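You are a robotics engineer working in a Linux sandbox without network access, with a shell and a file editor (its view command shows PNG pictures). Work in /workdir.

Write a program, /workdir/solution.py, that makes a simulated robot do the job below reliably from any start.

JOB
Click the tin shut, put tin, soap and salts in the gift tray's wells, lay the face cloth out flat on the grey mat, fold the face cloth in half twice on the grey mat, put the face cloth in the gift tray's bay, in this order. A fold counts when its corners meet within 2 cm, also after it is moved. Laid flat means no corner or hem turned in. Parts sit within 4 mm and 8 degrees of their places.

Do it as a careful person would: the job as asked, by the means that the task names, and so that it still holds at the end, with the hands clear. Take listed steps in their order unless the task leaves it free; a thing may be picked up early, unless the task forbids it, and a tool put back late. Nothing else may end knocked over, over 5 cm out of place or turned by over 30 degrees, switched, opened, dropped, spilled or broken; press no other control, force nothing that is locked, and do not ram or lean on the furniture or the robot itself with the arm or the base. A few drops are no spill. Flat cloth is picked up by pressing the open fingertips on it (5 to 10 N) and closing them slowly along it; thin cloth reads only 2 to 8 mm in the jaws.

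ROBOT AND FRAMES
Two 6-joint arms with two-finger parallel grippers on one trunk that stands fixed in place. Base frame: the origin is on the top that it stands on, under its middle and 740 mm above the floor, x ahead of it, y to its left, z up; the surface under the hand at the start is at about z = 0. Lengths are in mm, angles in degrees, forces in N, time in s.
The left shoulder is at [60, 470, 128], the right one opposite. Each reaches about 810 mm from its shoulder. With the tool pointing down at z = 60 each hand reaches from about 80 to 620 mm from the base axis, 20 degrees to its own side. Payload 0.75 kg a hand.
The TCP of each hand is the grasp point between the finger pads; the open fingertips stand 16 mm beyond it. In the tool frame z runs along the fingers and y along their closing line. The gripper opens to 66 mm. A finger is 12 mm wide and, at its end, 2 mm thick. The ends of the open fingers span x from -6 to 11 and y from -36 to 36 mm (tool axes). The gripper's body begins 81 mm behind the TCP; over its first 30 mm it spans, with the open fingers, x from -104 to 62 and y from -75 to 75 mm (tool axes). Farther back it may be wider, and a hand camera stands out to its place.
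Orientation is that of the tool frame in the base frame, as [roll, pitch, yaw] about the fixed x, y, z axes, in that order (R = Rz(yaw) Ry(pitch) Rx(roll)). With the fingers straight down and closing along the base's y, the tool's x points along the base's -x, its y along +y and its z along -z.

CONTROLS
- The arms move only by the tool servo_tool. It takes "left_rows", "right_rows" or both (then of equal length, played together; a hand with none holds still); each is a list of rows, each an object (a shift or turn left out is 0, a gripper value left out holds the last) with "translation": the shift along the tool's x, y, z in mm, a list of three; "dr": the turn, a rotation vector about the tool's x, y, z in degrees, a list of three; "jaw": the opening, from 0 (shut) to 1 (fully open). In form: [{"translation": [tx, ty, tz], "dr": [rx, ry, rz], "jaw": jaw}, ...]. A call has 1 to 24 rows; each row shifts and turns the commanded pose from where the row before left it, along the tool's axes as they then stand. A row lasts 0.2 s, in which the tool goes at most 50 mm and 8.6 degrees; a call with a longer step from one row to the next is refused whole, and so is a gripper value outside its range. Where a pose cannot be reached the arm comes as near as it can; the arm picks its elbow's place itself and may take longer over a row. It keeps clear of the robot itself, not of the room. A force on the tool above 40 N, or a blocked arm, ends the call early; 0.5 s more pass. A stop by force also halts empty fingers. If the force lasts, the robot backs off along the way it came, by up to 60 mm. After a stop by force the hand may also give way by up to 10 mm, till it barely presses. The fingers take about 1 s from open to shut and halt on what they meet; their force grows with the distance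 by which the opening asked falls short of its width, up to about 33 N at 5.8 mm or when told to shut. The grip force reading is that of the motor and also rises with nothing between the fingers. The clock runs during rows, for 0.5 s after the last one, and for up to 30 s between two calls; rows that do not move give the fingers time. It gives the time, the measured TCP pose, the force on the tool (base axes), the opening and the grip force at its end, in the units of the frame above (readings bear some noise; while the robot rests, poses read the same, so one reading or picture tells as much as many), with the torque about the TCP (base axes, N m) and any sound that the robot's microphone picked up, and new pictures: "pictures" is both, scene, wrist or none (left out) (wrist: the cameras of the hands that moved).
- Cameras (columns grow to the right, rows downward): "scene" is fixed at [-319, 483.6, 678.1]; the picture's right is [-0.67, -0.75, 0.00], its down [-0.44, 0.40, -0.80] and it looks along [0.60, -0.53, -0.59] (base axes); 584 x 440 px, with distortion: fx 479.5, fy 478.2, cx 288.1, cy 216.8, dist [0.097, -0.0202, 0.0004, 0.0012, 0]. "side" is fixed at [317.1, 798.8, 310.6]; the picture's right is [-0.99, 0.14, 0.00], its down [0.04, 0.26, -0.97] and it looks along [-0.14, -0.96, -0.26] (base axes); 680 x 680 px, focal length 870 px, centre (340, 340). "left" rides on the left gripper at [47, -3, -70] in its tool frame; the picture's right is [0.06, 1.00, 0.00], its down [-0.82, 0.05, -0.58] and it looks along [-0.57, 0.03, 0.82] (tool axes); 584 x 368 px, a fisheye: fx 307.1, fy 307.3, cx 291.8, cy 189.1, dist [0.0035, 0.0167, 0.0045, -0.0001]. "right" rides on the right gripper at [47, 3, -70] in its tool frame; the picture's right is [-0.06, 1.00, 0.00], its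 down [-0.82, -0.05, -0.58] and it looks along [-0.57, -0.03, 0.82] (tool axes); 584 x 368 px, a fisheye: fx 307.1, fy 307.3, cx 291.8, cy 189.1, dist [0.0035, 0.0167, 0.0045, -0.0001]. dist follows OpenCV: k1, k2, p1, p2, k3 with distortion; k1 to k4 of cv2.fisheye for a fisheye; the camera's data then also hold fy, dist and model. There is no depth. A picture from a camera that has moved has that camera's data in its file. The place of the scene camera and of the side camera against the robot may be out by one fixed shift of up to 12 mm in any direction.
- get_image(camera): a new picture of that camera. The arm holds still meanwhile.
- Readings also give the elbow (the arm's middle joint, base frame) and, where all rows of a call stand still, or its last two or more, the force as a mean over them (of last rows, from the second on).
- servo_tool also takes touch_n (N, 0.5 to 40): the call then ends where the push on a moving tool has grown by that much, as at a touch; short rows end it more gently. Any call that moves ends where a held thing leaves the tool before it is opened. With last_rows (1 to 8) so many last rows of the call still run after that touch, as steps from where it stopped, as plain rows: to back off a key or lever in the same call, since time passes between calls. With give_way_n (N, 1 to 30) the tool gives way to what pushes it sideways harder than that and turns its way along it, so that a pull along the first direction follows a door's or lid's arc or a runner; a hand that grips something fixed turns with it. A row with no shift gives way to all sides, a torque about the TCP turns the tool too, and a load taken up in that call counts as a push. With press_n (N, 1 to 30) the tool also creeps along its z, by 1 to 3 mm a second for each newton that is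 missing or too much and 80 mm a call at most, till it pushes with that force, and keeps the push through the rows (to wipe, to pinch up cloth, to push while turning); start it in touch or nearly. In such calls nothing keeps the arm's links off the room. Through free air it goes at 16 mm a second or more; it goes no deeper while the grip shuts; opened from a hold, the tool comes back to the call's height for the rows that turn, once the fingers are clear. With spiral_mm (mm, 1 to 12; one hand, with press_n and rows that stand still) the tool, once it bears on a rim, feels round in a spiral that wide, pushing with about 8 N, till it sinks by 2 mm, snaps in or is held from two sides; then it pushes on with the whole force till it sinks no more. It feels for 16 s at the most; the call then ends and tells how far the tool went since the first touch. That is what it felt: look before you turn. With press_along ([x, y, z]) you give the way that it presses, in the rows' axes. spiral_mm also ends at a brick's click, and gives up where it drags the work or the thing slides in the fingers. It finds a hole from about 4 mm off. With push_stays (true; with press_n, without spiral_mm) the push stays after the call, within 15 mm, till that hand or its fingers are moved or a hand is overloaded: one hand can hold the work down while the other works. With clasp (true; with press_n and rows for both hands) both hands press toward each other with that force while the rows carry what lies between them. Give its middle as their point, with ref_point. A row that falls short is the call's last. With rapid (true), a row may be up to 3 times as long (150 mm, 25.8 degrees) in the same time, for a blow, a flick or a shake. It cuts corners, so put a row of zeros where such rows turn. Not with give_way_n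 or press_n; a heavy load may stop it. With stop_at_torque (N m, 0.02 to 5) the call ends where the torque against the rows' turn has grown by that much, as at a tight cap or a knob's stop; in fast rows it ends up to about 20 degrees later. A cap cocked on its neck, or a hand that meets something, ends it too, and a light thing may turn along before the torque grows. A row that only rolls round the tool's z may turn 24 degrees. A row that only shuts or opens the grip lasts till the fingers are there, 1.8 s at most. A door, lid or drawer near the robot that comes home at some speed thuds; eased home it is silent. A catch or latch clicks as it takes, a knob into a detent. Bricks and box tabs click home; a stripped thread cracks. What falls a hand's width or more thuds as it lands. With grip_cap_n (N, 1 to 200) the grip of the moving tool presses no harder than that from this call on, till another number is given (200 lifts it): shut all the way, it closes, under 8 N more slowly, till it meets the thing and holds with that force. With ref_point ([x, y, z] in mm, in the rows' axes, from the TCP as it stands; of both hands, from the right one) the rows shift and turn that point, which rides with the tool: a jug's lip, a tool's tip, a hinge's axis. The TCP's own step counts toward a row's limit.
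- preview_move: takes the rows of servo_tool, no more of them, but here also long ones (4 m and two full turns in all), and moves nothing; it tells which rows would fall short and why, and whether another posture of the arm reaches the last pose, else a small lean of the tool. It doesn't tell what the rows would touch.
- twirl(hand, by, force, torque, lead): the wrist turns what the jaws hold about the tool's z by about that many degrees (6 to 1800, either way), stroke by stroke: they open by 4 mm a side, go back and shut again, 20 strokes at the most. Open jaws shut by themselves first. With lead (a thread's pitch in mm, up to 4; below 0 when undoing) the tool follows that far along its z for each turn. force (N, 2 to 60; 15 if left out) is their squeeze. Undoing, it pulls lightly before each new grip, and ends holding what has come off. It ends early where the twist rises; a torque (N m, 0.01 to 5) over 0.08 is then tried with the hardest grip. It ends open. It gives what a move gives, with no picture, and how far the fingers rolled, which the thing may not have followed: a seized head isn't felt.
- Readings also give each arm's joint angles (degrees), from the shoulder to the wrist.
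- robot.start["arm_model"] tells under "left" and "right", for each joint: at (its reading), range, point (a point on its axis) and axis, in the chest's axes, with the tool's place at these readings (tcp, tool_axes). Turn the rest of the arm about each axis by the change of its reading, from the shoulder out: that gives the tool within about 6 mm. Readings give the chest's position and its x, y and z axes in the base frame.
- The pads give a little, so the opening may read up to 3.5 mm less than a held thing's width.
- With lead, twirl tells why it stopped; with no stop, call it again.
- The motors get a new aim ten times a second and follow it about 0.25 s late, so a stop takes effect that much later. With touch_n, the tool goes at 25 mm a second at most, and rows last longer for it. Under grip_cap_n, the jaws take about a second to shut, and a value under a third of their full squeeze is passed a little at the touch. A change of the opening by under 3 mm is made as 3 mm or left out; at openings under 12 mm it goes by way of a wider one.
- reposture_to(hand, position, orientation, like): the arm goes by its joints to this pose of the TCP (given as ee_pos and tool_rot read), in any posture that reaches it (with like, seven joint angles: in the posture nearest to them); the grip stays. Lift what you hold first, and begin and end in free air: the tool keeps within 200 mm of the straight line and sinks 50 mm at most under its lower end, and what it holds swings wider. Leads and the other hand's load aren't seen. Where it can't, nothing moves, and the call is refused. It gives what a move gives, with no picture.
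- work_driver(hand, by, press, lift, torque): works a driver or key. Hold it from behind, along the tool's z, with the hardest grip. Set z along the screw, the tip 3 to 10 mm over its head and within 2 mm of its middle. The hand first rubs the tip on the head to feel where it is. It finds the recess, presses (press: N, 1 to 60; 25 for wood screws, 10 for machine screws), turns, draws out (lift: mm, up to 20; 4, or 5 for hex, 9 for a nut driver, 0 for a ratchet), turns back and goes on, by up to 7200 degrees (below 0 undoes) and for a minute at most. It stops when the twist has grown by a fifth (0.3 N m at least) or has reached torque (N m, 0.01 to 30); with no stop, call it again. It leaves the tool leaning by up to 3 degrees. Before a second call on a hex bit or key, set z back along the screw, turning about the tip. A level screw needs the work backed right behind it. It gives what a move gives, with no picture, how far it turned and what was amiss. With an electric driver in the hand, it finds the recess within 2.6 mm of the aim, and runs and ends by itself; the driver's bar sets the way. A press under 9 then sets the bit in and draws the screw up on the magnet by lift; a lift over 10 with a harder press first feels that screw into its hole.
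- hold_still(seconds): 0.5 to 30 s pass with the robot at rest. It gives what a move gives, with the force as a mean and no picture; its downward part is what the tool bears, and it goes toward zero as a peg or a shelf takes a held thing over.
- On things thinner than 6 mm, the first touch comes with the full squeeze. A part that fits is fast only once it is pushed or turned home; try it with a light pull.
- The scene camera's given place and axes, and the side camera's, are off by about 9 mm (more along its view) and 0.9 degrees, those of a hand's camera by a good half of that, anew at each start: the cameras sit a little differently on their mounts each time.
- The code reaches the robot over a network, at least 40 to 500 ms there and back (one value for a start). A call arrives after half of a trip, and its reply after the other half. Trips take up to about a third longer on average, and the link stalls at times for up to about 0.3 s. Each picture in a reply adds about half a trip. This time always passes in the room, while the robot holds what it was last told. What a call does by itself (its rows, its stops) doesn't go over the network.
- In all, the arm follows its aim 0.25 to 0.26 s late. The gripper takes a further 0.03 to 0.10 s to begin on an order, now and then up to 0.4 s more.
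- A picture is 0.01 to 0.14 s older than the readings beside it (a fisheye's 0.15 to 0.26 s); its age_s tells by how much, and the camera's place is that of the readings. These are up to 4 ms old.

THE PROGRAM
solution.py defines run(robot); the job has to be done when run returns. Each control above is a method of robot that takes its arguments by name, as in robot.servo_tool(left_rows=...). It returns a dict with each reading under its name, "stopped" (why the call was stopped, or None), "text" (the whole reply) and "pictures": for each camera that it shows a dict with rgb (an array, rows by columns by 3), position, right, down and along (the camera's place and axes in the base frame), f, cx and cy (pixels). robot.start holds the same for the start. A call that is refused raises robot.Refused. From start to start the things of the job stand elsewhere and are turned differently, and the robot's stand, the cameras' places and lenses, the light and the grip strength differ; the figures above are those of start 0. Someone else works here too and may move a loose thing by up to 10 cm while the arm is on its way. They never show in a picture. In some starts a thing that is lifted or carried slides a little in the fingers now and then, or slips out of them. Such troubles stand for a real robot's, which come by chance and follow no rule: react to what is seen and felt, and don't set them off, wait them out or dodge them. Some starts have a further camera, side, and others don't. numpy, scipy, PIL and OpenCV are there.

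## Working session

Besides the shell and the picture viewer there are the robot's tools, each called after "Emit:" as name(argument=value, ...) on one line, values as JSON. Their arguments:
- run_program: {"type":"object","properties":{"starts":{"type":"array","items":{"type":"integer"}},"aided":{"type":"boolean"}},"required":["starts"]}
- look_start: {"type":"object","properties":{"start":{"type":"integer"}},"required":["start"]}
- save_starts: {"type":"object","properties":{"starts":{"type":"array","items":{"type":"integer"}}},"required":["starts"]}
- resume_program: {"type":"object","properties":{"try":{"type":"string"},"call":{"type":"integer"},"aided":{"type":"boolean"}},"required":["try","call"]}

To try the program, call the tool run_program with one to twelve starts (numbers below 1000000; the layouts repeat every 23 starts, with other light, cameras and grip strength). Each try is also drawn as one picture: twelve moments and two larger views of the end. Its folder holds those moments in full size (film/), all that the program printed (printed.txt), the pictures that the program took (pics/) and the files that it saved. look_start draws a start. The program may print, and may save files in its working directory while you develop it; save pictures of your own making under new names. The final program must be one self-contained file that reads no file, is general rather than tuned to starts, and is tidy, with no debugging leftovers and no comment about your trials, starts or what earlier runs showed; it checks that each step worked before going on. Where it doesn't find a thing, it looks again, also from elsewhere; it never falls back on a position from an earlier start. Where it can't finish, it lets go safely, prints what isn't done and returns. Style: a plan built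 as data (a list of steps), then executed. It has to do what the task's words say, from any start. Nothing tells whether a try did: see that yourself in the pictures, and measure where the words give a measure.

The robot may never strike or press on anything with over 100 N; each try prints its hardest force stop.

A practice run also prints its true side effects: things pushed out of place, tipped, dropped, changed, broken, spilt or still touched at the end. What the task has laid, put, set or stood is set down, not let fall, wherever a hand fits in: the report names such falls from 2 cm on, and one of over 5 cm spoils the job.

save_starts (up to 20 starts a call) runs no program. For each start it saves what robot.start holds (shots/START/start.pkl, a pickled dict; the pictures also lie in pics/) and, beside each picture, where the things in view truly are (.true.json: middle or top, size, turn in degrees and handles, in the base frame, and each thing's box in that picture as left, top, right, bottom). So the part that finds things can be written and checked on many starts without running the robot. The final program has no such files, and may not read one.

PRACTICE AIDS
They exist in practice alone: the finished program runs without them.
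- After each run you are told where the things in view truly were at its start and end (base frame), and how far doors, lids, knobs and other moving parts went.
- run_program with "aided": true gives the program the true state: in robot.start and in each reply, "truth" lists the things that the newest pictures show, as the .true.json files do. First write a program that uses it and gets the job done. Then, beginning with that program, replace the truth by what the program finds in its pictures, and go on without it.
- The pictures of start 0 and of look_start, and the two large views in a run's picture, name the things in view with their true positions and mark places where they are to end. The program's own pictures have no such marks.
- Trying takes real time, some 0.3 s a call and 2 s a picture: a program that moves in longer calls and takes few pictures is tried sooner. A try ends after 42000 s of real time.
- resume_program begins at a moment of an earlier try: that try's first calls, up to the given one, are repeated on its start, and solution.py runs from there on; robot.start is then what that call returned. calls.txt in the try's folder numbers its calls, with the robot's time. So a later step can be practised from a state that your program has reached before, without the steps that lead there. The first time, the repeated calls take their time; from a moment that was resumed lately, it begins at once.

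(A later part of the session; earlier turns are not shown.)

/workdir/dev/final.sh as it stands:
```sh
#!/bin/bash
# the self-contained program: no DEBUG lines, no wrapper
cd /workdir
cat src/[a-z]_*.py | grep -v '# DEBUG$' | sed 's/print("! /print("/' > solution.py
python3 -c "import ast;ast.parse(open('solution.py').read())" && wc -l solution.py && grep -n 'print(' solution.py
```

```bash
cd /workdir; python3 dev/t48.py 83; grep '^!' runs/083_start502/trace.txt | cut -c1-130 | head -60; cat src/e_cloth_view.py
```

```text
start variant         | fold1 R(s,x) L(s,x) | max c0-c1 | c2-c3 | mov-lie  z0 || bay max ...
445                 | 12   8   7 -13 || 14: -10   5 |  7  12 | -2   4 z23 || 19:  -8   7 | 14   1 |  8  -1 z39
468                 |  5   4   4  -4 || 17: -17  -1 |  4   3 | -6   1 z22 || 15: -15   0 |  5   4 | -1   0 z37
477                 | 14  11   9 -11 || 16: -12   4 |  6   8 | -4   8 z24 || 12:  -6   4 | 11  -6 |  2   2 z30
479                 | 12   8   7 -10 || 13: -13   4 |  7   8 | -3   0 z24 || 17: -10   3 | 14   7 |  4  -5 z30
480                 |  6   4   2  -3 || 21: -11   1 |  2   0 | 14  -0 z20 || 29:  -8   2 | -2 -17 | 14 -14 z29
483                 |  9   7   5 -11 || 15: -13   4 |  7  10 | -3   2 z23 || 15: -11   8 | 14   5 | -0  -2 z35
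484                 | 11   9   7 -11 || 13:  -5   6 |  7   8 | -1   6 z25 ||  9:  -8   5 |  8   1 |  0   3 z35
491                 |  7   6   3  -7 || 16: -15   4 |  5   6 | -3   2 z24 || 13: -12   4 | 11   4 |  0   0 z40
500                 | 18  16  11 -17 || 19:  -3  14 | 12  15 | -2   0 z24 || 18:  -3  19 | 14   3 | -2  -3 z40
502                 | 14  13   9  -8 || 30: -21  17 |  9   5 | -5  17 z28 || 22: -17  13 | 21   3 |  3  11 z35 could not lay the face cloth out flat: the face cloth would not lie flat
503                 |  9   8   5 -11 || 15: -13   6 |  7  10 | -3   4 z26 || 18:  -9   5 | 13   3 |  7   1 z40
514                 |  8   6   5  -9 || 14: -14   1 |  5   7 |  0  -1 z21 || 18: -12   0 |  8  -1 |  8  -4 z27
! V 0
!  sits the tin 0.98 [ 0.9 -0.3  1.6] 0.0
!  sits the soap 0.97 [ 1.  -1.1  2.4] -0.0
!  sits the salts 0.92 [ 2.1 -0.7  3.3] 0.0
! step lay 210
!  sheet 0.65 [310. 292. 222. 157.] 56.7 True <0.66 [106 267 274 221]>
!  sheet 0.99 [278. 281. 281. 275.] 7.1 True <1.00 [270 275 274 272]>
!  place [-93. -45.] 17 110
!  sheet 0.99 [279. 277. 280. 280.] 3.4 True <1.00 [275 274 276 277]>
!  place [-56. -15.] 3 43
!  draw [ 109. -167.] [-63. -17.]
!  sheet 1.00 [276. 280. 281. 279.] 16.5 True <0.99 [274 270 264 276]>
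!  draw [ 296. -185.] [104. -28.]
!  draw [ 146. -140.] [-39.  10.]
!  sheet 1.00 [276. 280. 287. 277.] 3.3 True <1.00 [274 272 276 276]>
!  place [-67.  16.] 3 57
!  draw [ 122. -169.] [-75.  -2.]
!  sheet 1.01 [278. 281. 282. 285.] 14.8 True <1.00 [274 270 269 276]>
!  draw [ 297. -258.] [ 85. -63.]
!  draw [ 121. -127.] [-8.  6.]
!  sheet 0.99 [279. 280. 279. 277.] 3.4 True <1.00 [275 276 276 277]>
!  place [-74.  68.] 2 67
!  draw [ 173. -100.] [-56.  89.]
!  sheet 1.00 [284. 302. 278. 302.] 26.3 True <1.00 [272 277 276 276]>
!  draw [314. -57.] [45. 29.]
!  draw [ 117. -184.] [-76. -48.]
! could not lay the face cloth out flat: the face cloth would not lie flat
! step lay 610
!  sheet 1.00 [277. 281. 279. 282.] 18.2 True <0.99 [274 273 260 276]>
!  swing [296. -23.] [190. -35.]
!  sheet 0.88 [266. 232. 285. 291.] 31.1 True <0.87 [277 272 178 276]>
!  draw [244. -89.] [169. 133.]
!  draw [ 199. -125.] [-157. -124.]
!  sheet 0.99 [271. 280. 282. 285.] 3.5 True <0.99 [275 266 273 275]>
!  place [22. 12.] 15 -3
!  draw [ 273. -149.] [120.  13.]
!  sheet 1.00 [278. 282. 279. 282.] 5.5 True <1.00 [273 273 277 269]>
!  place [-86.  -5.] 15 103
!  sheet 1.02 [284. 280. 286. 283.] 5.1 True <1.00 [274 275 277 277]>
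!  place [-52.  -7.] 2 42
!  draw [ 106. -159.] [-60.  -8.]
!  sheet 1.01 [278. 280. 282. 286.] 9.2 True <0.99 [275 270 264 276]>
!  place [-2. -1.] 2 -9
!  plan 91 [(8, 45, 4), (4, 45, 8)] 3,-279,3 -272,-275,4 -276,-5,3 -12,-3,9
!  corner [-2.4 -5.1]
!  corner [-5.4  3.1]
!  took [3.9, 8.5] [array([-7., -6.,  4.]), array([-4.,  2.,  3.])] -20,-282,3 -263,-270,5 -260,-12,11 -20,-5,7
!  taut [array([391.7, -35.3,   9.3]), array([ 389.2, -252.1,   11. ])] 5,-275,3 -241,-271,13 -244,-8,16 -5,2,7
!  corner [0.9 2.9]
!  corner [-1.1  7.2]
!  apex ['40.2', '39.1'] 5,-278,3 -150,-274,105 -155,-6,102 -4,-1,7
!  down [array([ 1.,  1., -0.]), array([ 2., -0.,  1.])] 5,-278,3 -48,-268,38 -58,-1,38 -4,-1,7
!  open 5,-278,3 1,-252,52 -20,-1,42 -4,-1,7
!  done 5,-278,3 18,-264,13 -12,8,13 -4,-1,7 <0.53 [ 22 273  13 277]>
!  strip [285. 140. 288. 141.] 7.3
!  lined [  0. -45.] [ -0. -42.] <0.52 [ 21 274  13 277]>
!  strip [287. 140. 290. 139.] 7.3
!  plan 10 [(0, 45, 4)] -291,1,3 -278,-12,13 -4,5,13 -14,-2,7
!  corner [-6.3 -1. ]
!  took [9.2] [array([2., 3., 4.])] -291,19,6 -290,1,23 -26,-1,13 -35,-8,8


# ---------------------------------------------------------------- the cloth in pictures

CLOTH_SIDE, CLOTH_HEIGHT, LAYER = 280.0, 3.0, 6.0


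def fit_line(points):
    """A point on the best line, its direction (first point to last) and the points' scatter."""
    middle = points.mean(0)
    _, spread, axes = np.linalg.svd(points - middle, full_matrices=False)
    return middle, axes[0] * np.sign(axes[0] @ (points[-1] - points[0])), spread[1] / math.sqrt(len(points))


def meeting(point_a, way_a, point_b, way_b):
    return point_a + way_a * ((point_b - point_a) @ across(way_b)) / (way_a @ across(way_b) + 1e-9)


class Corner:
    """A corner of the cloth's outline; `flaw` is small for a true corner that lies flat."""

    def __init__(self, point, inward, angle, flaw):
        self.point, self.inward, self.angle, self.flaw = point, inward, angle, flaw

    def inside(self, depth):
        return self.point + depth * heading(self.inward)


def outside_polygon(points, polygon):
    """How far each point lies outside a polygon; below 0 inside it."""
    polygon = np.asarray(polygon, np.float32)
    return np.array([-cv2.pointPolygonTest(polygon, (float(x), float(y)), True) for x, y in points])


class Sheet:
    """The four-sided figure that fits an outline where it is `shown`. Its corners: far right, far left, near left,
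    near right."""

    def __init__(self, outline, shown=slice(None)):
        corners = cv2.boxPoints(cv2.minAreaRect(outline.astype(np.float32))).astype(float)
        corners = np.array(sorted(corners, key=lambda corner: (bearing(corner - corners.mean(0)) + 90) % 360))
        for reach in (16, 6, 4):
            lines = [self.edge(outline[shown], a, b, reach) for a, b in zip(corners, np.roll(corners, -1, 0))]
            corners = np.array([meeting(*lines[k - 1], *lines[k]) for k in range(4)])
        self.corners, self.middle = corners, corners.mean(0)
        self.sides = norm(np.roll(corners, -1, 0) - corners)
        self.ahead = unit(corners[0] + corners[1] - corners[2] - corners[3])
        self.size = np.array([self.sides[1::2].mean(), self.sides[::2].mean()])
        self.misfit = max(np.abs(outside_polygon(outline[shown], corners)).max(initial=0),
                          outside_polygon(corners, outline).max() - 2)

    @staticmethod
    def edge(outline, start, end, reach):
        way = unit(end - start)
        share = (outline - start) @ way / norm(end - start)
        near = (np.abs((outline - start) @ across(way)) < reach) & (np.abs(share - 0.5) < 0.44)
        return fit_line(outline[near][np.argsort(share[near])])[:2] if near.sum() > 12 else (start, way)

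    def corner(self, index):
        return Corner(self.corners[index], bearing(self.middle - self.corners[index]), 90.0, 0.0)


class ClothView:
    """The cloth's outline on the table, anticlockwise in steps of 2 mm, from one picture."""

    STEP = 2.0

    def __init__(self, camera, z=CLOTH_HEIGHT, surely=False):
        self.camera, self.clear = camera, clear_mask(camera.rgb, 3, surely)
        self.outline, self.open = np.zeros((0, 2)), np.zeros(0, bool)
        red, green, blue = np.moveaxis(cv2.GaussianBlur(camera.rgb, (0, 0), 0.8).astype(int), -1, 0)
        pink, glare = cloth_mask(camera.rgb), (red > 240) & (blue > 185) & (green - blue < 24)
        labels, _ = ndimage.label(pink | glare)
        patches = []
        for label in np.flatnonzero(np.bincount(labels[pink], minlength=1) > 300):
            pixels = np.argwhere(pink & (labels == label))[:, ::-1]
            middle = camera.on_plane(pixels.mean(0), z)
            if -120 < middle[0] < 620 and abs(middle[1]) < 750:
                patches.append((labels == label) & hull_mask(pixels, pink.shape))
        self.mask = ndimage.binary_fill_holes(max(patches, key=np.sum)) if patches else None
        if patches:
            self.trace(z)

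    def trace(self, z):
        fine = cv2.resize(cv2.GaussianBlur(self.mask.astype(np.float32), (0, 0), 0.6), None, fx=3, fy=3)
        contours, _ = cv2.findContours((fine > 0.5).astype(np.uint8), cv2.RETR_EXTERNAL, cv2.CHAIN_APPROX_NONE)
        pixels = ndimage.gaussian_filter1d((max(contours, key=len)[:, 0] - 1) / 3, 2, axis=0, mode="wrap")
        points = self.camera.on_plane(pixels, z)[:, :2]
        free = sample(self.clear.astype(np.uint8), pixels, 0) > 0
        if cv2.contourArea(points.astype(np.float32), True) < 0:
            points, free = points[::-1], free[::-1]
        along = np.r_[0, np.cumsum(np.minimum(norm(np.diff(points, axis=0)), 10))]
        marks = np.arange(0, along[-1], self.STEP)
        self.outline = np.stack([np.interp(marks, along, values) for values in points.T], -1)
        self.open = np.interp(marks, along, free) > 0.99

    @property
    def whole(self):
        return len(self.open) > 0 and self.open.mean() > 0.99

    @property
    def sheet(self):
        return Sheet(self.outline, ndimage.minimum_filter1d(self.open, 11, mode="wrap"))

    @property
    def area(self):
        return cv2.contourArea(self.outline.astype(np.float32)) if len(self.outline) else 0.0

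    @property
    def middle(self):
        moments = cv2.moments(self.outline.astype(np.float32))
        return np.array([moments["m10"], moments["m01"]]) / moments["m00"]

    def front(self, way, depth):
        """The point `depth` inside the outline, straight that way from its middle."""
        ray = self.middle + np.outer(np.arange(0, 260, 2.0), way)
        return ray[max(np.flatnonzero(outside_polygon(ray, self.outline) < -depth), default=0)]

    def corner_near(self, corner, legs, reach=45.0):
        """The corner expected near that point, whose two edges run about along `legs`; None if it does not show."""
        if not len(self.outline):
            return None
        normals = across(unit(np.roll(self.outline, -2, 0) - np.roll(self.outline, 2, 0)))
        ways = unit(legs)
        edges = [self.outline[self.open & (normals @ other > 0.85)] for other in ways[::-1]]
        shifts = np.arange(-reach, reach + 1, 3.0)
        best = (0.0, None)
        for angle in range(-16, 17, 2):
            axes = ways @ turn([0, 0, angle])[:2, :2].T
            votes = []
            for edge, order, length in zip(edges, (1, -1), norm(legs)):
                along, off = ((edge - corner) @ np.linalg.inv(axes[::order])).T
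                within = (along > shifts[:, None] + 12) & (along < shifts[:, None] + length)
                votes.append(within @ np.exp(-((off[:, None] - shifts) / 3) ** 2))
            score = votes[0] * votes[1].T
            if score.max() > best[0]:
                best = (score.max(), corner + shifts[list(np.unravel_index(score.argmax(), score.shape))] @ axes, axes)
        if best[0] < 40:
            return None
        _, corner, axes = best
        lines = []
        for edge, way, length in zip(edges, axes, norm(legs)):
            along = (edge - corner) @ way
            near = (np.abs((edge - corner) @ across(way)) < 4) & (along > 0) & (along < length)
            points = edge[near][np.argsort(along[near])]
            lines.append(fit_line(points)[:2] if np.ptp(along[near]) > 35 else (points.mean(0), way))
        return meeting(*lines[0], *lines[1])

    def full_square(self):
        """The corners of the square that the cloth would cover if it lay open."""
        best = (-1.0, None)
        for angle in range(90):
            axes = np.array([heading(angle), heading(angle + 90)])
            local = self.outline @ axes.T
            ends = np.array([np.percentile(local, 2, 0) + CLOTH_SIDE / 2, np.percentile(local, 98, 0) - CLOTH_SIDE / 2])
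            for x, y in np.ndindex(2, 2):
                centre = np.array([ends[x, 0], ends[y, 1]])
                score = np.exp(-(outside_box(local, centre, (CLOTH_SIDE, CLOTH_SIDE)) / 4) ** 2).sum()
                if score > best[0]:
                    best = (score, box_corners(centre, (CLOTH_SIDE, CLOTH_SIDE)) @ axes)
        return best[1]

    def corners(self, leg=34):
        """The outline's sharp corners, the best first."""
        count, far, near = len(self.outline), round(leg / self.STEP), 3
        if count < 4 * far:
            return []
        before, after = (unit(np.roll(self.outline, shift, 0) - self.outline) for shift in (7, -7))
        bend = np.where((across(after) * before).sum(1) > 0, (before * after).sum(1), -1)
        found = []
        for index in np.flatnonzero((bend > -0.62) & (bend == ndimage.maximum_filter1d(bend, 13, mode="wrap"))):
            legs = [(index + way * np.arange(near, far + 1)) % count for way in (-1, 1)]
            if not self.open[(index + np.arange(-10, 11)) % count].all():
                continue
            legs = [leg[np.logical_and.accumulate(self.open[leg])] for leg in legs]
            (point_a, way_a, scatter_a), (point_b, way_b, scatter_b) = (fit_line(self.outline[leg]) for leg in legs)
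            point = meeting(point_a, way_a, point_b, way_b)
            angle = math.degrees(math.acos(np.clip(way_a @ way_b, -1, 1)))
            flaw = abs(angle - 90) / 10 + scatter_a + scatter_b + norm(self.outline - point).min() / 2
            found.append(Corner(point, bearing(way_a + way_b), angle, flaw))
        return sorted(found, key=lambda corner: corner.flaw)
```

```bash
cd /workdir && dev/final.sh && wc solution.py && wc -l src/*
```

```text
2235 solution.py
2229:            print("could not " + steps[index].name + ":", trouble)
2233:                print("not done:", "; ".join(step.name for step in steps[index:]))
  2235  12948 111273 solution.py
   298 src/a_base.py
    95 src/b_rig.py
   229 src/c_edges.py
   252 src/d_world.py
   181 src/e_cloth_view.py
   149 src/f_parts_view.py
   395 src/g_packer.py
   299 src/h_hands.py
   314 src/i_folder.py
    60 src/z_plan.py
  2272 total
```

```bash
cd /workdir && sed -n 1,330p src/i_folder.py
```

```text
# ---------------------------------------------------------------- laying out, folding and packing the cloth

class Folder:
    """The steps with the face cloth."""

    SKEW, OVER_RIGHT, OVER_LEFT, ASIDE = 7.8, 5.5, -2.5, -3.4
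    NEAR_X, LEFT_Y = 150.0, -44.0
    BITE, PRESS = 19, 13
    LIFTING = ((2, 40), (0, 97), (-20, 159), (-45, 212))
    LAYING = ((133, 204), (133, 146), (119, 115), (80, 75), (40, 35), (14, 9), (0, 0))

    def __init__(self, world, packer):
        self.world, self.packer, self.hands = world, packer, Hands(world)
        self.left, self.right = world.arms
        self.goal = self.view = None
        self.folds = 0

    # ------------------------------------------------------------ room on the mat

    def tray_edge(self):
        """How far to the right the tray reaches."""
        return carry(self.world.tray, raised(box_corners((0, 0), TRAY_SIZE), 0))[:, 1].min()

    def make_room(self):
        """Choose the cloth's place on the mat, and slide the tray off it if need be."""
        mat, slack = self.world.mat[:2, 3], (np.array(MAT_SIZE) - CLOTH_SIDE) / 2 - 14
        beside = self.tray_edge() - CLOTH_SIDE / 2 - 18
        self.goal = np.clip([215, beside if -186 < beside < -150 else -150], mat - slack, mat + slack)
        lack = self.goal[1] - beside
        if lack > 3:
            self.packer.slide_tray(self.world.tray[:2, 3] + [0, lack + 25])

    # ------------------------------------------------------------ seeing

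    def find(self, point=None, height=CLOTH_HEIGHT, scale=1.0, first=None):
        """Look at the cloth where it is expected, else all over the table."""
        spots = [(self.right, self.goal + offset) for offset in ([80, -280], [0, 0], [220, -100], [120, -450])]
        spots += [(self.left, self.world.tray[:2, 3]), (self.left, np.array([400.0, 150.0]))]
        for arm, spot in ([] if point is None else [(first or self.right, point)]) + spots:
            self.view = self.hands.view(arm, spot, height, scale)
            if self.view is not None:
                return self.view
            scale = 1.0
        raise Trouble("the face cloth could not be found")

    def lies_flat(self):
        sheet = self.view.sheet
        print("!  sheet %.2f" % (self.view.area / CLOTH_SIDE ** 2), sheet.sides.round(), "%.1f" % sheet.misfit, self.view.whole, tell(self))  # DEBUG
        return self.view.open.mean() > 0.93 and sheet.misfit < 13 and np.abs(sheet.sides - CLOTH_SIDE).max() < 12

    def lies_as_strip(self):
        strip = self.view.sheet
        print("!  strip", strip.sides.round(), "%.1f" % strip.misfit)  # DEBUG
        return strip.misfit < 24 and 115 < strip.size[0] < 165 and 260 < strip.size[1] < 310

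    def lies_as_square(self):
        square = self.view.sheet
        print("!  square", square.sides.round(), "%.1f" % square.misfit)  # DEBUG
        return square.misfit < 28 and 110 < square.size.min() and square.size.max() < 170

    def lies_in_bay(self):
        outline = carry(inverse(self.world.tray), raised(self.view.outline, 0))
        return np.percentile(outside_box(outline, BAY_CENTRE, BAY_SIZE), 95) < 6

    def next_action(self):
        """Look at the cloth afresh and tell which action its state calls for."""
        self.find(None if self.view is None else self.view.middle, LAYER * 2 ** self.folds - 3)
        if self.folds == 2 and self.lies_in_bay():
            return self.packer.put_tray_back
        if outside_box(carry(inverse(self.world.tray), raised(self.view.middle, 0)), (0, 0), TRAY_SIZE) < 0:
            raise Trouble("the face cloth lies across the gift tray")
        if self.folds and self.lies_as_square():
            self.folds = 2
            return self.pack
        if self.folds and self.lies_as_strip():
            return self.fold_twice
        return self.lay_flat

    def clean_corners(self):
        corners = [corner for corner in self.view.corners() if corner.flaw < 6]
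        print("   corners", [(c.point.round(), round(c.inward), round(float(c.flaw), 1)) for c in corners])  # DEBUG
        return corners

    def left_reaches(self, corner):
        return self.hands.leaned(self.left, stance(corner.inside(24), 0, -90), most=30) is not None

    def overhang(self, sheet):
        return outside_box(carry(inverse(self.world.mat), raised(sheet.corners, 0)), (0, 0), MAT_SIZE).max()

    # ------------------------------------------------------------ laying out

    def draw_out(self):
        """Draw the heap by its best corner to the far left of the mat."""
        end = np.array([425.0, min(max(self.goal[1] + 115, -25), self.tray_edge() - 30)])
        corners = self.clean_corners()
        if corners:
            start = min(corners, key=lambda corner: corner.flaw + norm(corner.point - end) / 40).inside(22)
        else:
            start = self.view.front(unit(end - self.view.middle), 18)
        self.hands.slide({self.right: (start, end)})
        self.find(end + unit(start - end) * 150)

    def swing_round(self):
        """Draw the corner that is to lie near and left toward its place, which frees the corner next to it."""
        end = np.array([190.0, self.goal[1] + 115])
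        start = min(self.clean_corners(), key=lambda corner: norm(corner.point - end)).inside(22)
        print("!  swing", start.round(), end.round())  # DEBUG
        self.hands.slide({self.right: (start, end)})
        self.find(self.goal + [60, -20])

    def near_hem(self):
        """Two neighbouring corners, left and right, by which both hands can draw the cloth to its place."""
        pairs = [(a, b) for a, b in product(self.clean_corners(), repeat=2)
                 if 200 < norm(a.point - b.point) < 295 and 62 < bearing(a.point - b.point) < 150
                 and (self.view.middle - a.point) @ across(b.point - a.point) > 0 and self.left_reaches(a)]
        return min(pairs, default=None,
                   key=lambda pair: pair[0].flaw + pair[1].flaw + abs(bearing(pair[0].point - pair[1].point) - 90) / 3)

    def spread(self, hem):
        """Draw the hem taut and square to the mat, then toward the robot."""
        starts = [corner.inside(24) for corner in hem]
        ends = np.array([102.0, self.goal[1]]) + [[0, 133], [0, -128]]
        x = max(min(start[0] for start in starts) - 10, ends[0][0])
        self.hands.slide({arm: (start, np.array([x, end[1]]), end)
                          for arm, start, end in zip((self.left, self.right), starts, ends)})
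        self.find(self.goal)

    def free_run(self, start, way, most):
        """How far a fingertip can draw the cloth that way before it nears the tray, the robot or the table's ends."""
        for length in range(0, int(most), 5):
            point = start + way * (length + 5)
            if (point[0] > 530 and way[0] > 0 or point[0] < (110 if point[1] > -130 else 40) and way[0] < 0
                    or point[1] > self.tray_edge() - 28 and way[1] > 0 or point[1] < -490 and way[1] < 0
                    or not 175 < norm(point - self.right.base) < 660):
                return length
        return most

    def draw(self, way, length):
        start = self.view.front(way, 18)
        shift = way * self.free_run(start, way, length)
        print("!  draw", start.round(), shift.round())  # DEBUG
        self.hands.slide({self.right: (start, start + shift)})
        self.find(self.view.middle + shift)

    def move_by(self, shift):
        """Draw the flat cloth by a shift, or by as much of it as there is room for."""
        def gain(way):
            wanted = max(shift @ way, 0)
            return wanted ** 2 - (wanted - min(self.free_run(self.view.front(way, 18), way, wanted), wanted)) ** 2

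        way = max((heading(bearing(shift) + more) for more in sorted(range(-60, 61, 15), key=abs)), key=gain)
        self.draw(way, shift @ way + 8)

    def unroll(self):
        """Draw the cloth away from what is turned under, which rolls out behind it."""
        square = self.view.full_square()
        rim = np.vstack([line_edge(a, b, 10)[:, :2] for a, b in zip(square, np.roll(square, -1, 0))] + [square])
        lack = np.maximum(outside_polygon(rim, self.view.outline), 0.1)
        way = -unit(lack ** 2 @ (rim - square.mean(0)))
        length = 2 * lack.max() + 90
        short = length - self.free_run(self.view.front(way, 18), way, length)
        if short > 30:
            self.draw(-way, short)
        self.draw(way, length)

    def lay_flat(self):
        self.folds = 0
        self.find()
        for share in (0.8, 0.45, 0.45, 0.35):
            if self.view.area > share * CLOTH_SIDE ** 2:
                return self.smooth()
            self.draw_out()
        raise DeadEnd("the face cloth would not open")

    def smooth(self):
        spread, areas = False, []
        for attempt in range(8):
            areas.append(self.view.area / CLOTH_SIDE ** 2)
            if attempt >= 4 and areas[-1] < min(areas[-4] + 0.04, 0.7):
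                raise DeadEnd("the face cloth would not open")
            if self.lies_flat():
                sheet = self.view.sheet
                shift, askew = self.goal - sheet.middle, abs(bearing(sheet.ahead))
                print("!  place", shift.round(), round(askew), round(self.overhang(sheet)))  # DEBUG
                if askew < 11 and np.all(np.abs(shift) < [32, 22]) and self.overhang(sheet) < 3 * attempt + 2:
                    return
                if askew < 7:
                    self.move_by(shift)
                elif shift[0] < -45 and self.left_reaches(sheet.corner(2)):
                    self.spread((sheet.corner(2), sheet.corner(3)))
                else:
                    self.move_by(shift + [90, 0])
            elif self.near_hem() and not spread:
                self.spread(self.near_hem())
                spread = True
            elif attempt == 0 and self.clean_corners():
                self.swing_round()
            else:
                self.unroll()
        raise Trouble("the face cloth would not lie flat")

    # ------------------------------------------------------------ folding

    def fold_once(self):
        """Turn the far hem over toward the robot, askew by what the second fold will take back."""
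        sheet = self.view.sheet
        far_right, far_left, near_left, near_right = sheet.corners
        side = unit(near_left - near_right)
        way, twist = across(side), math.degrees((self.OVER_LEFT - self.OVER_RIGHT) / CLOTH_SIDE)
        bias = side * self.SKEW - way * 0.06 * (sheet.middle[1] + 146)
        hems = [Hem(arm, corners, lying, 25, 1, bias + way * over, twist) for arm, corners, lying, over in (
            (self.left, (far_left, far_right), (near_left, near_right), self.OVER_LEFT),
            (self.right, (far_right, far_left), (near_right, near_left), self.OVER_RIGHT))]
        self.hands.turn_over(hems, self.NEAR_X - min(near_left[0], near_right[0]) - Hem.DRAG)
        self.folds = 1
        self.find(hems[0].lying - side * 140 - way * 70, 2 * LAYER - 3, 0.8)
        if not self.lies_as_strip():
            raise Trouble("the first fold's corners do not meet")

    def line_up(self):
        """Draw the strip to the right, where the hand that folds it has room to lean clear of the mast and the tray."""
        strip = self.view.sheet
        left_y = max(self.LEFT_Y, self.world.mat[1, 3] - MAT_SIZE[1] / 2 + 205)
        shift = np.array([0, left_y - strip.corners[1:3, 1].mean()])
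        if shift[1] < -16:
            start = self.view.front(unit(shift), 30)
            self.hands.slide({self.right: (start, start + shift)}, height=2 * LAYER + 3)
            self.find(strip.middle + shift, 2 * LAYER - 3, 0.8)
            print("!  lined", shift.round(), (self.view.middle - strip.middle).round(), tell(self))  # DEBUG
            if not self.lies_as_strip():
                raise Trouble("the first fold has come apart")

    def fold_twice(self):
        """Turn the strip's right end over onto its left end, so that the first fold comes to lie on itself."""
        self.line_up()
        strip = self.view.sheet
        far_right, far_left, near_left, near_right = strip.corners
        aside = self.ASIDE + np.clip(strip.sides[1] - strip.sides[3], -8, 8)
        hem = Hem(self.right, (near_right, far_right), (near_left, far_left), 50, 2, strip.ahead * aside,
                  length=strip.size[1])
        self.hands.turn_over([hem], min(near_left[1] + 70 - self.tray_edge(), near_right[1] + 335, 50))
        self.folds = 2
        self.hands.wipe(hem)
        self.find(hem.lying + (hem.along - hem.way) * 70, 3 * LAYER, 0.65)
        if not self.lies_as_square():
            raise Trouble("the second fold's corners do not meet")

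    # ------------------------------------------------------------ packing

    def corner_grip(self, square):
        """A pose that pinches an open edge beside the four corners, and the way from there into the cloth."""
        corner, arm = square.corners[2], self.left
        legs = unit(square.corners[[1, 3]] - corner)
        for side, tilt, flip in product((1, 0), sorted(range(-28, 29, 4), key=abs), (0, 180)):
            along, inward = legs[side], legs[1 - side]
            point = corner + along * 31 + inward * self.BITE
            pose = swung(stance(point, 0, arm.facing(point, bearing(along) + flip), along * tilt), inward * 13)
            if all(self.hands.fits(arm, shifted(pose, up=up)) for up in (0, 60)):
                return pose, inward
        raise Trouble("the folded face cloth is out of reach")

    def way_into_bay(self, grip, diagonal, middle):
        """A path that lays the hanging cloth along a diagonal of the bay; `middle` is from the grip."""
        tray, choices = self.world.tray, []
        for quarter in range(4):
            spin = bearing(tray[:, 0]) + 45 + 90 * quarter - bearing(diagonal)
            turned = turn([0, 0, spin])[:2, :2]
            point = carry(tray, raised(BAY_CENTRE, 0))[:2] - turned @ middle
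            end = stance(point, BAY_FLOOR + 13, self.left.facing(point, grip[3] + spin), turned @ grip[4:])
            wished = [shifted(end, turned @ diagonal * run, rise) for run, rise in self.LAYING]
            path = [self.hands.leaned(self.left, pose, most=21) for pose in wished]
            if all(pose is not None for pose in path):
                choices.append((abs(end[3] - grip[3]) + 8 * norm(np.subtract(path, wished)[:, 4:]).max(), path))
        if not choices:
            raise Trouble("the bay is out of reach")
        return min(choices, key=lambda choice: choice[0])[1]

    def pack(self):
        """Take the folded cloth by its four corners, so that they stay together, and lay it in the bay."""
        hands, arm, square = self.hands, self.left, self.view.sheet
        self.packer.find_tray()
        corner, diagonal = square.corners[2], unit(square.middle - square.corners[2])
        grip, inward = self.corner_grip(square)
        path = self.way_into_bay(grip, diagonal, square.middle - grip[:2] - inward * 15)
        self.world.park(self.right)
        self.world.travel(arm, shifted(grip, up=60), jaw=FULL_GAP, rest=2, pictures="wrist")
        seen = hands.close_view(arm, 2.5 * LAYER).corner_near(corner, unit(square.corners[[1, 3]] - corner) * 70)
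        print("!  stack", grip.round(), None if seen is None else (seen - corner).round(1), uv(self, across(square.ahead), seen))  # DEBUG
        if seen is None:
            raise Trouble("the folded face cloth is not where it was")
        grip = shifted(grip, seen - corner)
        hands.pinch({arm: grip}, 4, 14, self.PRESS, FULL_GAP)
        print("!  took", arm.gap, (arm.pose() - grip)[:3].round(), tell(self))  # DEBUG
        hands.carry({arm: [hands.reach(arm, shifted(grip, diagonal * run, rise)) for run, rise in self.LIFTING]}, 90)
        print("!  hang", arm.gap, tell(self), path[0].round(), path[-1].round())  # DEBUG
        self.world.travel(arm, path[0], height=212, speed=120)
        hands.carry({arm: path[1:]}, 90)
        print("!  laid", arm.gap, tell(self))  # DEBUG
        hands.rig.stay([arm], 5, jaw=FULL_GAP)
        hands.rise([arm])
        T = turn([0, 0, path[-1][3] - grip[3]])[:2, :2]  # DEBUG
        print("!  free", tell(self, T @ across(square.ahead)))  # DEBUG
        self.find(carry(self.world.tray, raised(BAY_CENTRE, 0))[:2], BAY_FLOOR + 3 * LAYER, 0.65, arm)
        print("!  bay", tell(self, T @ across(square.ahead)), (carry(inverse(self.world.tray), raised(self.view.middle, 0))[:2] - BAY_CENTRE).round())  # DEBUG
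        if not self.lies_in_bay():
            raise Trouble("the face cloth does not lie in the bay")

    def inspect(self):
        if not self.lies_as_square():
            self.find(self.view.middle, BAY_FLOOR + 3 * LAYER, 0.8, self.left)
            if not self.lies_as_square():
                raise Trouble("the face cloth's corners have come apart")
```

```bash
cd /workdir && grep '^!' runs/083_start502/trace.txt | cut -c1-260 | head -90; echo; grep '^!' runs/083_start456/trace.txt 2>/dev/null | head -5; ls runs | grep -E '^08[13]'
```

```text
! V 0
!  sits the tin 0.98 [ 0.9 -0.3  1.6] 0.0
!  sits the soap 0.97 [ 1.  -1.1  2.4] -0.0
!  sits the salts 0.92 [ 2.1 -0.7  3.3] 0.0
! step lay 210
!  sheet 0.65 [310. 292. 222. 157.] 56.7 True <0.66 [106 267 274 221]>
!  sheet 0.99 [278. 281. 281. 275.] 7.1 True <1.00 [270 275 274 272]>
!  place [-93. -45.] 17 110
!  sheet 0.99 [279. 277. 280. 280.] 3.4 True <1.00 [275 274 276 277]>
!  place [-56. -15.] 3 43
!  draw [ 109. -167.] [-63. -17.]
!  sheet 1.00 [276. 280. 281. 279.] 16.5 True <0.99 [274 270 264 276]>
!  draw [ 296. -185.] [104. -28.]
!  draw [ 146. -140.] [-39.  10.]
!  sheet 1.00 [276. 280. 287. 277.] 3.3 True <1.00 [274 272 276 276]>
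!  place [-67.  16.] 3 57
!  draw [ 122. -169.] [-75.  -2.]
!  sheet 1.01 [278. 281. 282. 285.] 14.8 True <1.00 [274 270 269 276]>
!  draw [ 297. -258.] [ 85. -63.]
!  draw [ 121. -127.] [-8.  6.]
!  sheet 0.99 [279. 280. 279. 277.] 3.4 True <1.00 [275 276 276 277]>
!  place [-74.  68.] 2 67
!  draw [ 173. -100.] [-56.  89.]
!  sheet 1.00 [284. 302. 278. 302.] 26.3 True <1.00 [272 277 276 276]>
!  draw [314. -57.] [45. 29.]
!  draw [ 117. -184.] [-76. -48.]
! could not lay the face cloth out flat: the face cloth would not lie flat
! step lay 610
!  sheet 1.00 [277. 281. 279. 282.] 18.2 True <0.99 [274 273 260 276]>
!  swing [296. -23.] [190. -35.]
!  sheet 0.88 [266. 232. 285. 291.] 31.1 True <0.87 [277 272 178 276]>
!  draw [244. -89.] [169. 133.]
!  draw [ 199. -125.] [-157. -124.]
!  sheet 0.99 [271. 280. 282. 285.] 3.5 True <0.99 [275 266 273 275]>
!  place [22. 12.] 15 -3
!  draw [ 273. -149.] [120.  13.]
!  sheet 1.00 [278. 282. 279. 282.] 5.5 True <1.00 [273 273 277 269]>
!  place [-86.  -5.] 15 103
!  sheet 1.02 [284. 280. 286. 283.] 5.1 True <1.00 [274 275 277 277]>
!  place [-52.  -7.] 2 42
!  draw [ 106. -159.] [-60.  -8.]
!  sheet 1.01 [278. 280. 282. 286.] 9.2 True <0.99 [275 270 264 276]>
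!  place [-2. -1.] 2 -9
!  plan 91 [(8, 45, 4), (4, 45, 8)] 3,-279,3 -272,-275,4 -276,-5,3 -12,-3,9
!  corner [-2.4 -5.1]
!  corner [-5.4  3.1]
!  took [3.9, 8.5] [array([-7., -6.,  4.]), array([-4.,  2.,  3.])] -20,-282,3 -263,-270,5 -260,-12,11 -20,-5,7
!  taut [array([391.7, -35.3,   9.3]), array([ 389.2, -252.1,   11. ])] 5,-275,3 -241,-271,13 -244,-8,16 -5,2,7
!  corner [0.9 2.9]
!  corner [-1.1  7.2]
!  apex ['40.2', '39.1'] 5,-278,3 -150,-274,105 -155,-6,102 -4,-1,7
!  down [array([ 1.,  1., -0.]), array([ 2., -0.,  1.])] 5,-278,3 -48,-268,38 -58,-1,38 -4,-1,7
!  open 5,-278,3 1,-252,52 -20,-1,42 -4,-1,7
!  done 5,-278,3 18,-264,13 -12,8,13 -4,-1,7 <0.53 [ 22 273  13 277]>
!  strip [285. 140. 288. 141.] 7.3
!  lined [  0. -45.] [ -0. -42.] <0.52 [ 21 274  13 277]>
!  strip [287. 140. 290. 139.] 7.3
!  plan 10 [(0, 45, 4)] -291,1,3 -278,-12,13 -4,5,13 -14,-2,7
!  corner [-6.3 -1. ]
!  took [9.2] [array([2., 3., 4.])] -291,19,6 -290,1,23 -26,-1,13 -35,-8,8
!  taut [array([ 186.4, -324. ,   16.8])] -269,14,22 -264,-5,37 -2,-5,13 -11,-12,8
!  corner [-7.  -4.1]
!  apex ['41.2'] -164,27,112 -153,7,128 1,2,13 -9,-5,8
!  down [array([ 1., -1., -0.])] -52,19,39 -43,3,49 1,1,11 -9,-6,7
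!  open -32,18,33 -2,6,25 1,1,11 -9,-5,8
!  done -19,23,27 2,7,20 1,1,10 -9,-5,8 <4:30 al[-13   8   7  -2] ac[ 17   0  -6 -11] z[27 20 10  8] top48>
!  wiped -20,23,28 2,7,20 1,1,10 -9,-5,8 <4:30 al[-13   8   7  -2] ac[ 17   0  -6 -11] z[28 20 10  8] top48>
!  square [150. 135. 149. 136.] 9.7
!  stack [ 167. -105.    0.  -90.   13.   -4.] [-4.9 -1.7] -20,29,28 1,12,20 0,6,10 -9,1,8
!  took 10.6 [  6. -10.  11.] <4:21 al[-9  7  7 -4] ac[ 8  2 -6 -6] z[23 36 33 20] top49>
!  hang 9.0 <4:19 al[-9  7  7 -4] ac[ 7  3 -4 -5] z[199 213 210 195] top215> [250. 218. 223. -65.  14.   2.] [128. 271.  19. -65.  14.   2.]
!  laid 9.0 <4:21 al[-5  8  5 -9] ac[12  0 -6 -4] z[36 49 46 25] top50>
!  free <4:22 al[ -7  10   9 -12] ac[12 -1 -4 -7] z[35 27 19  9] top43>
!  bay <4:22 al[ -7  10   9 -12] ac[12 -1 -4 -7] z[35 27 19  9] top43> [-4. -2.]
!  square [129. 137. 142. 136.] 5.1

081_start429
081_start450
081_start451
081_start452
081_start453
081_start454
081_start455
081_start456
081_start457
081_start458
081_start459
081_start460
083_start445
083_start468
083_start477
083_start479
083_start480
083_start483
083_start484
083_start491
083_start500
083_start502
083_start503
083_start514
```

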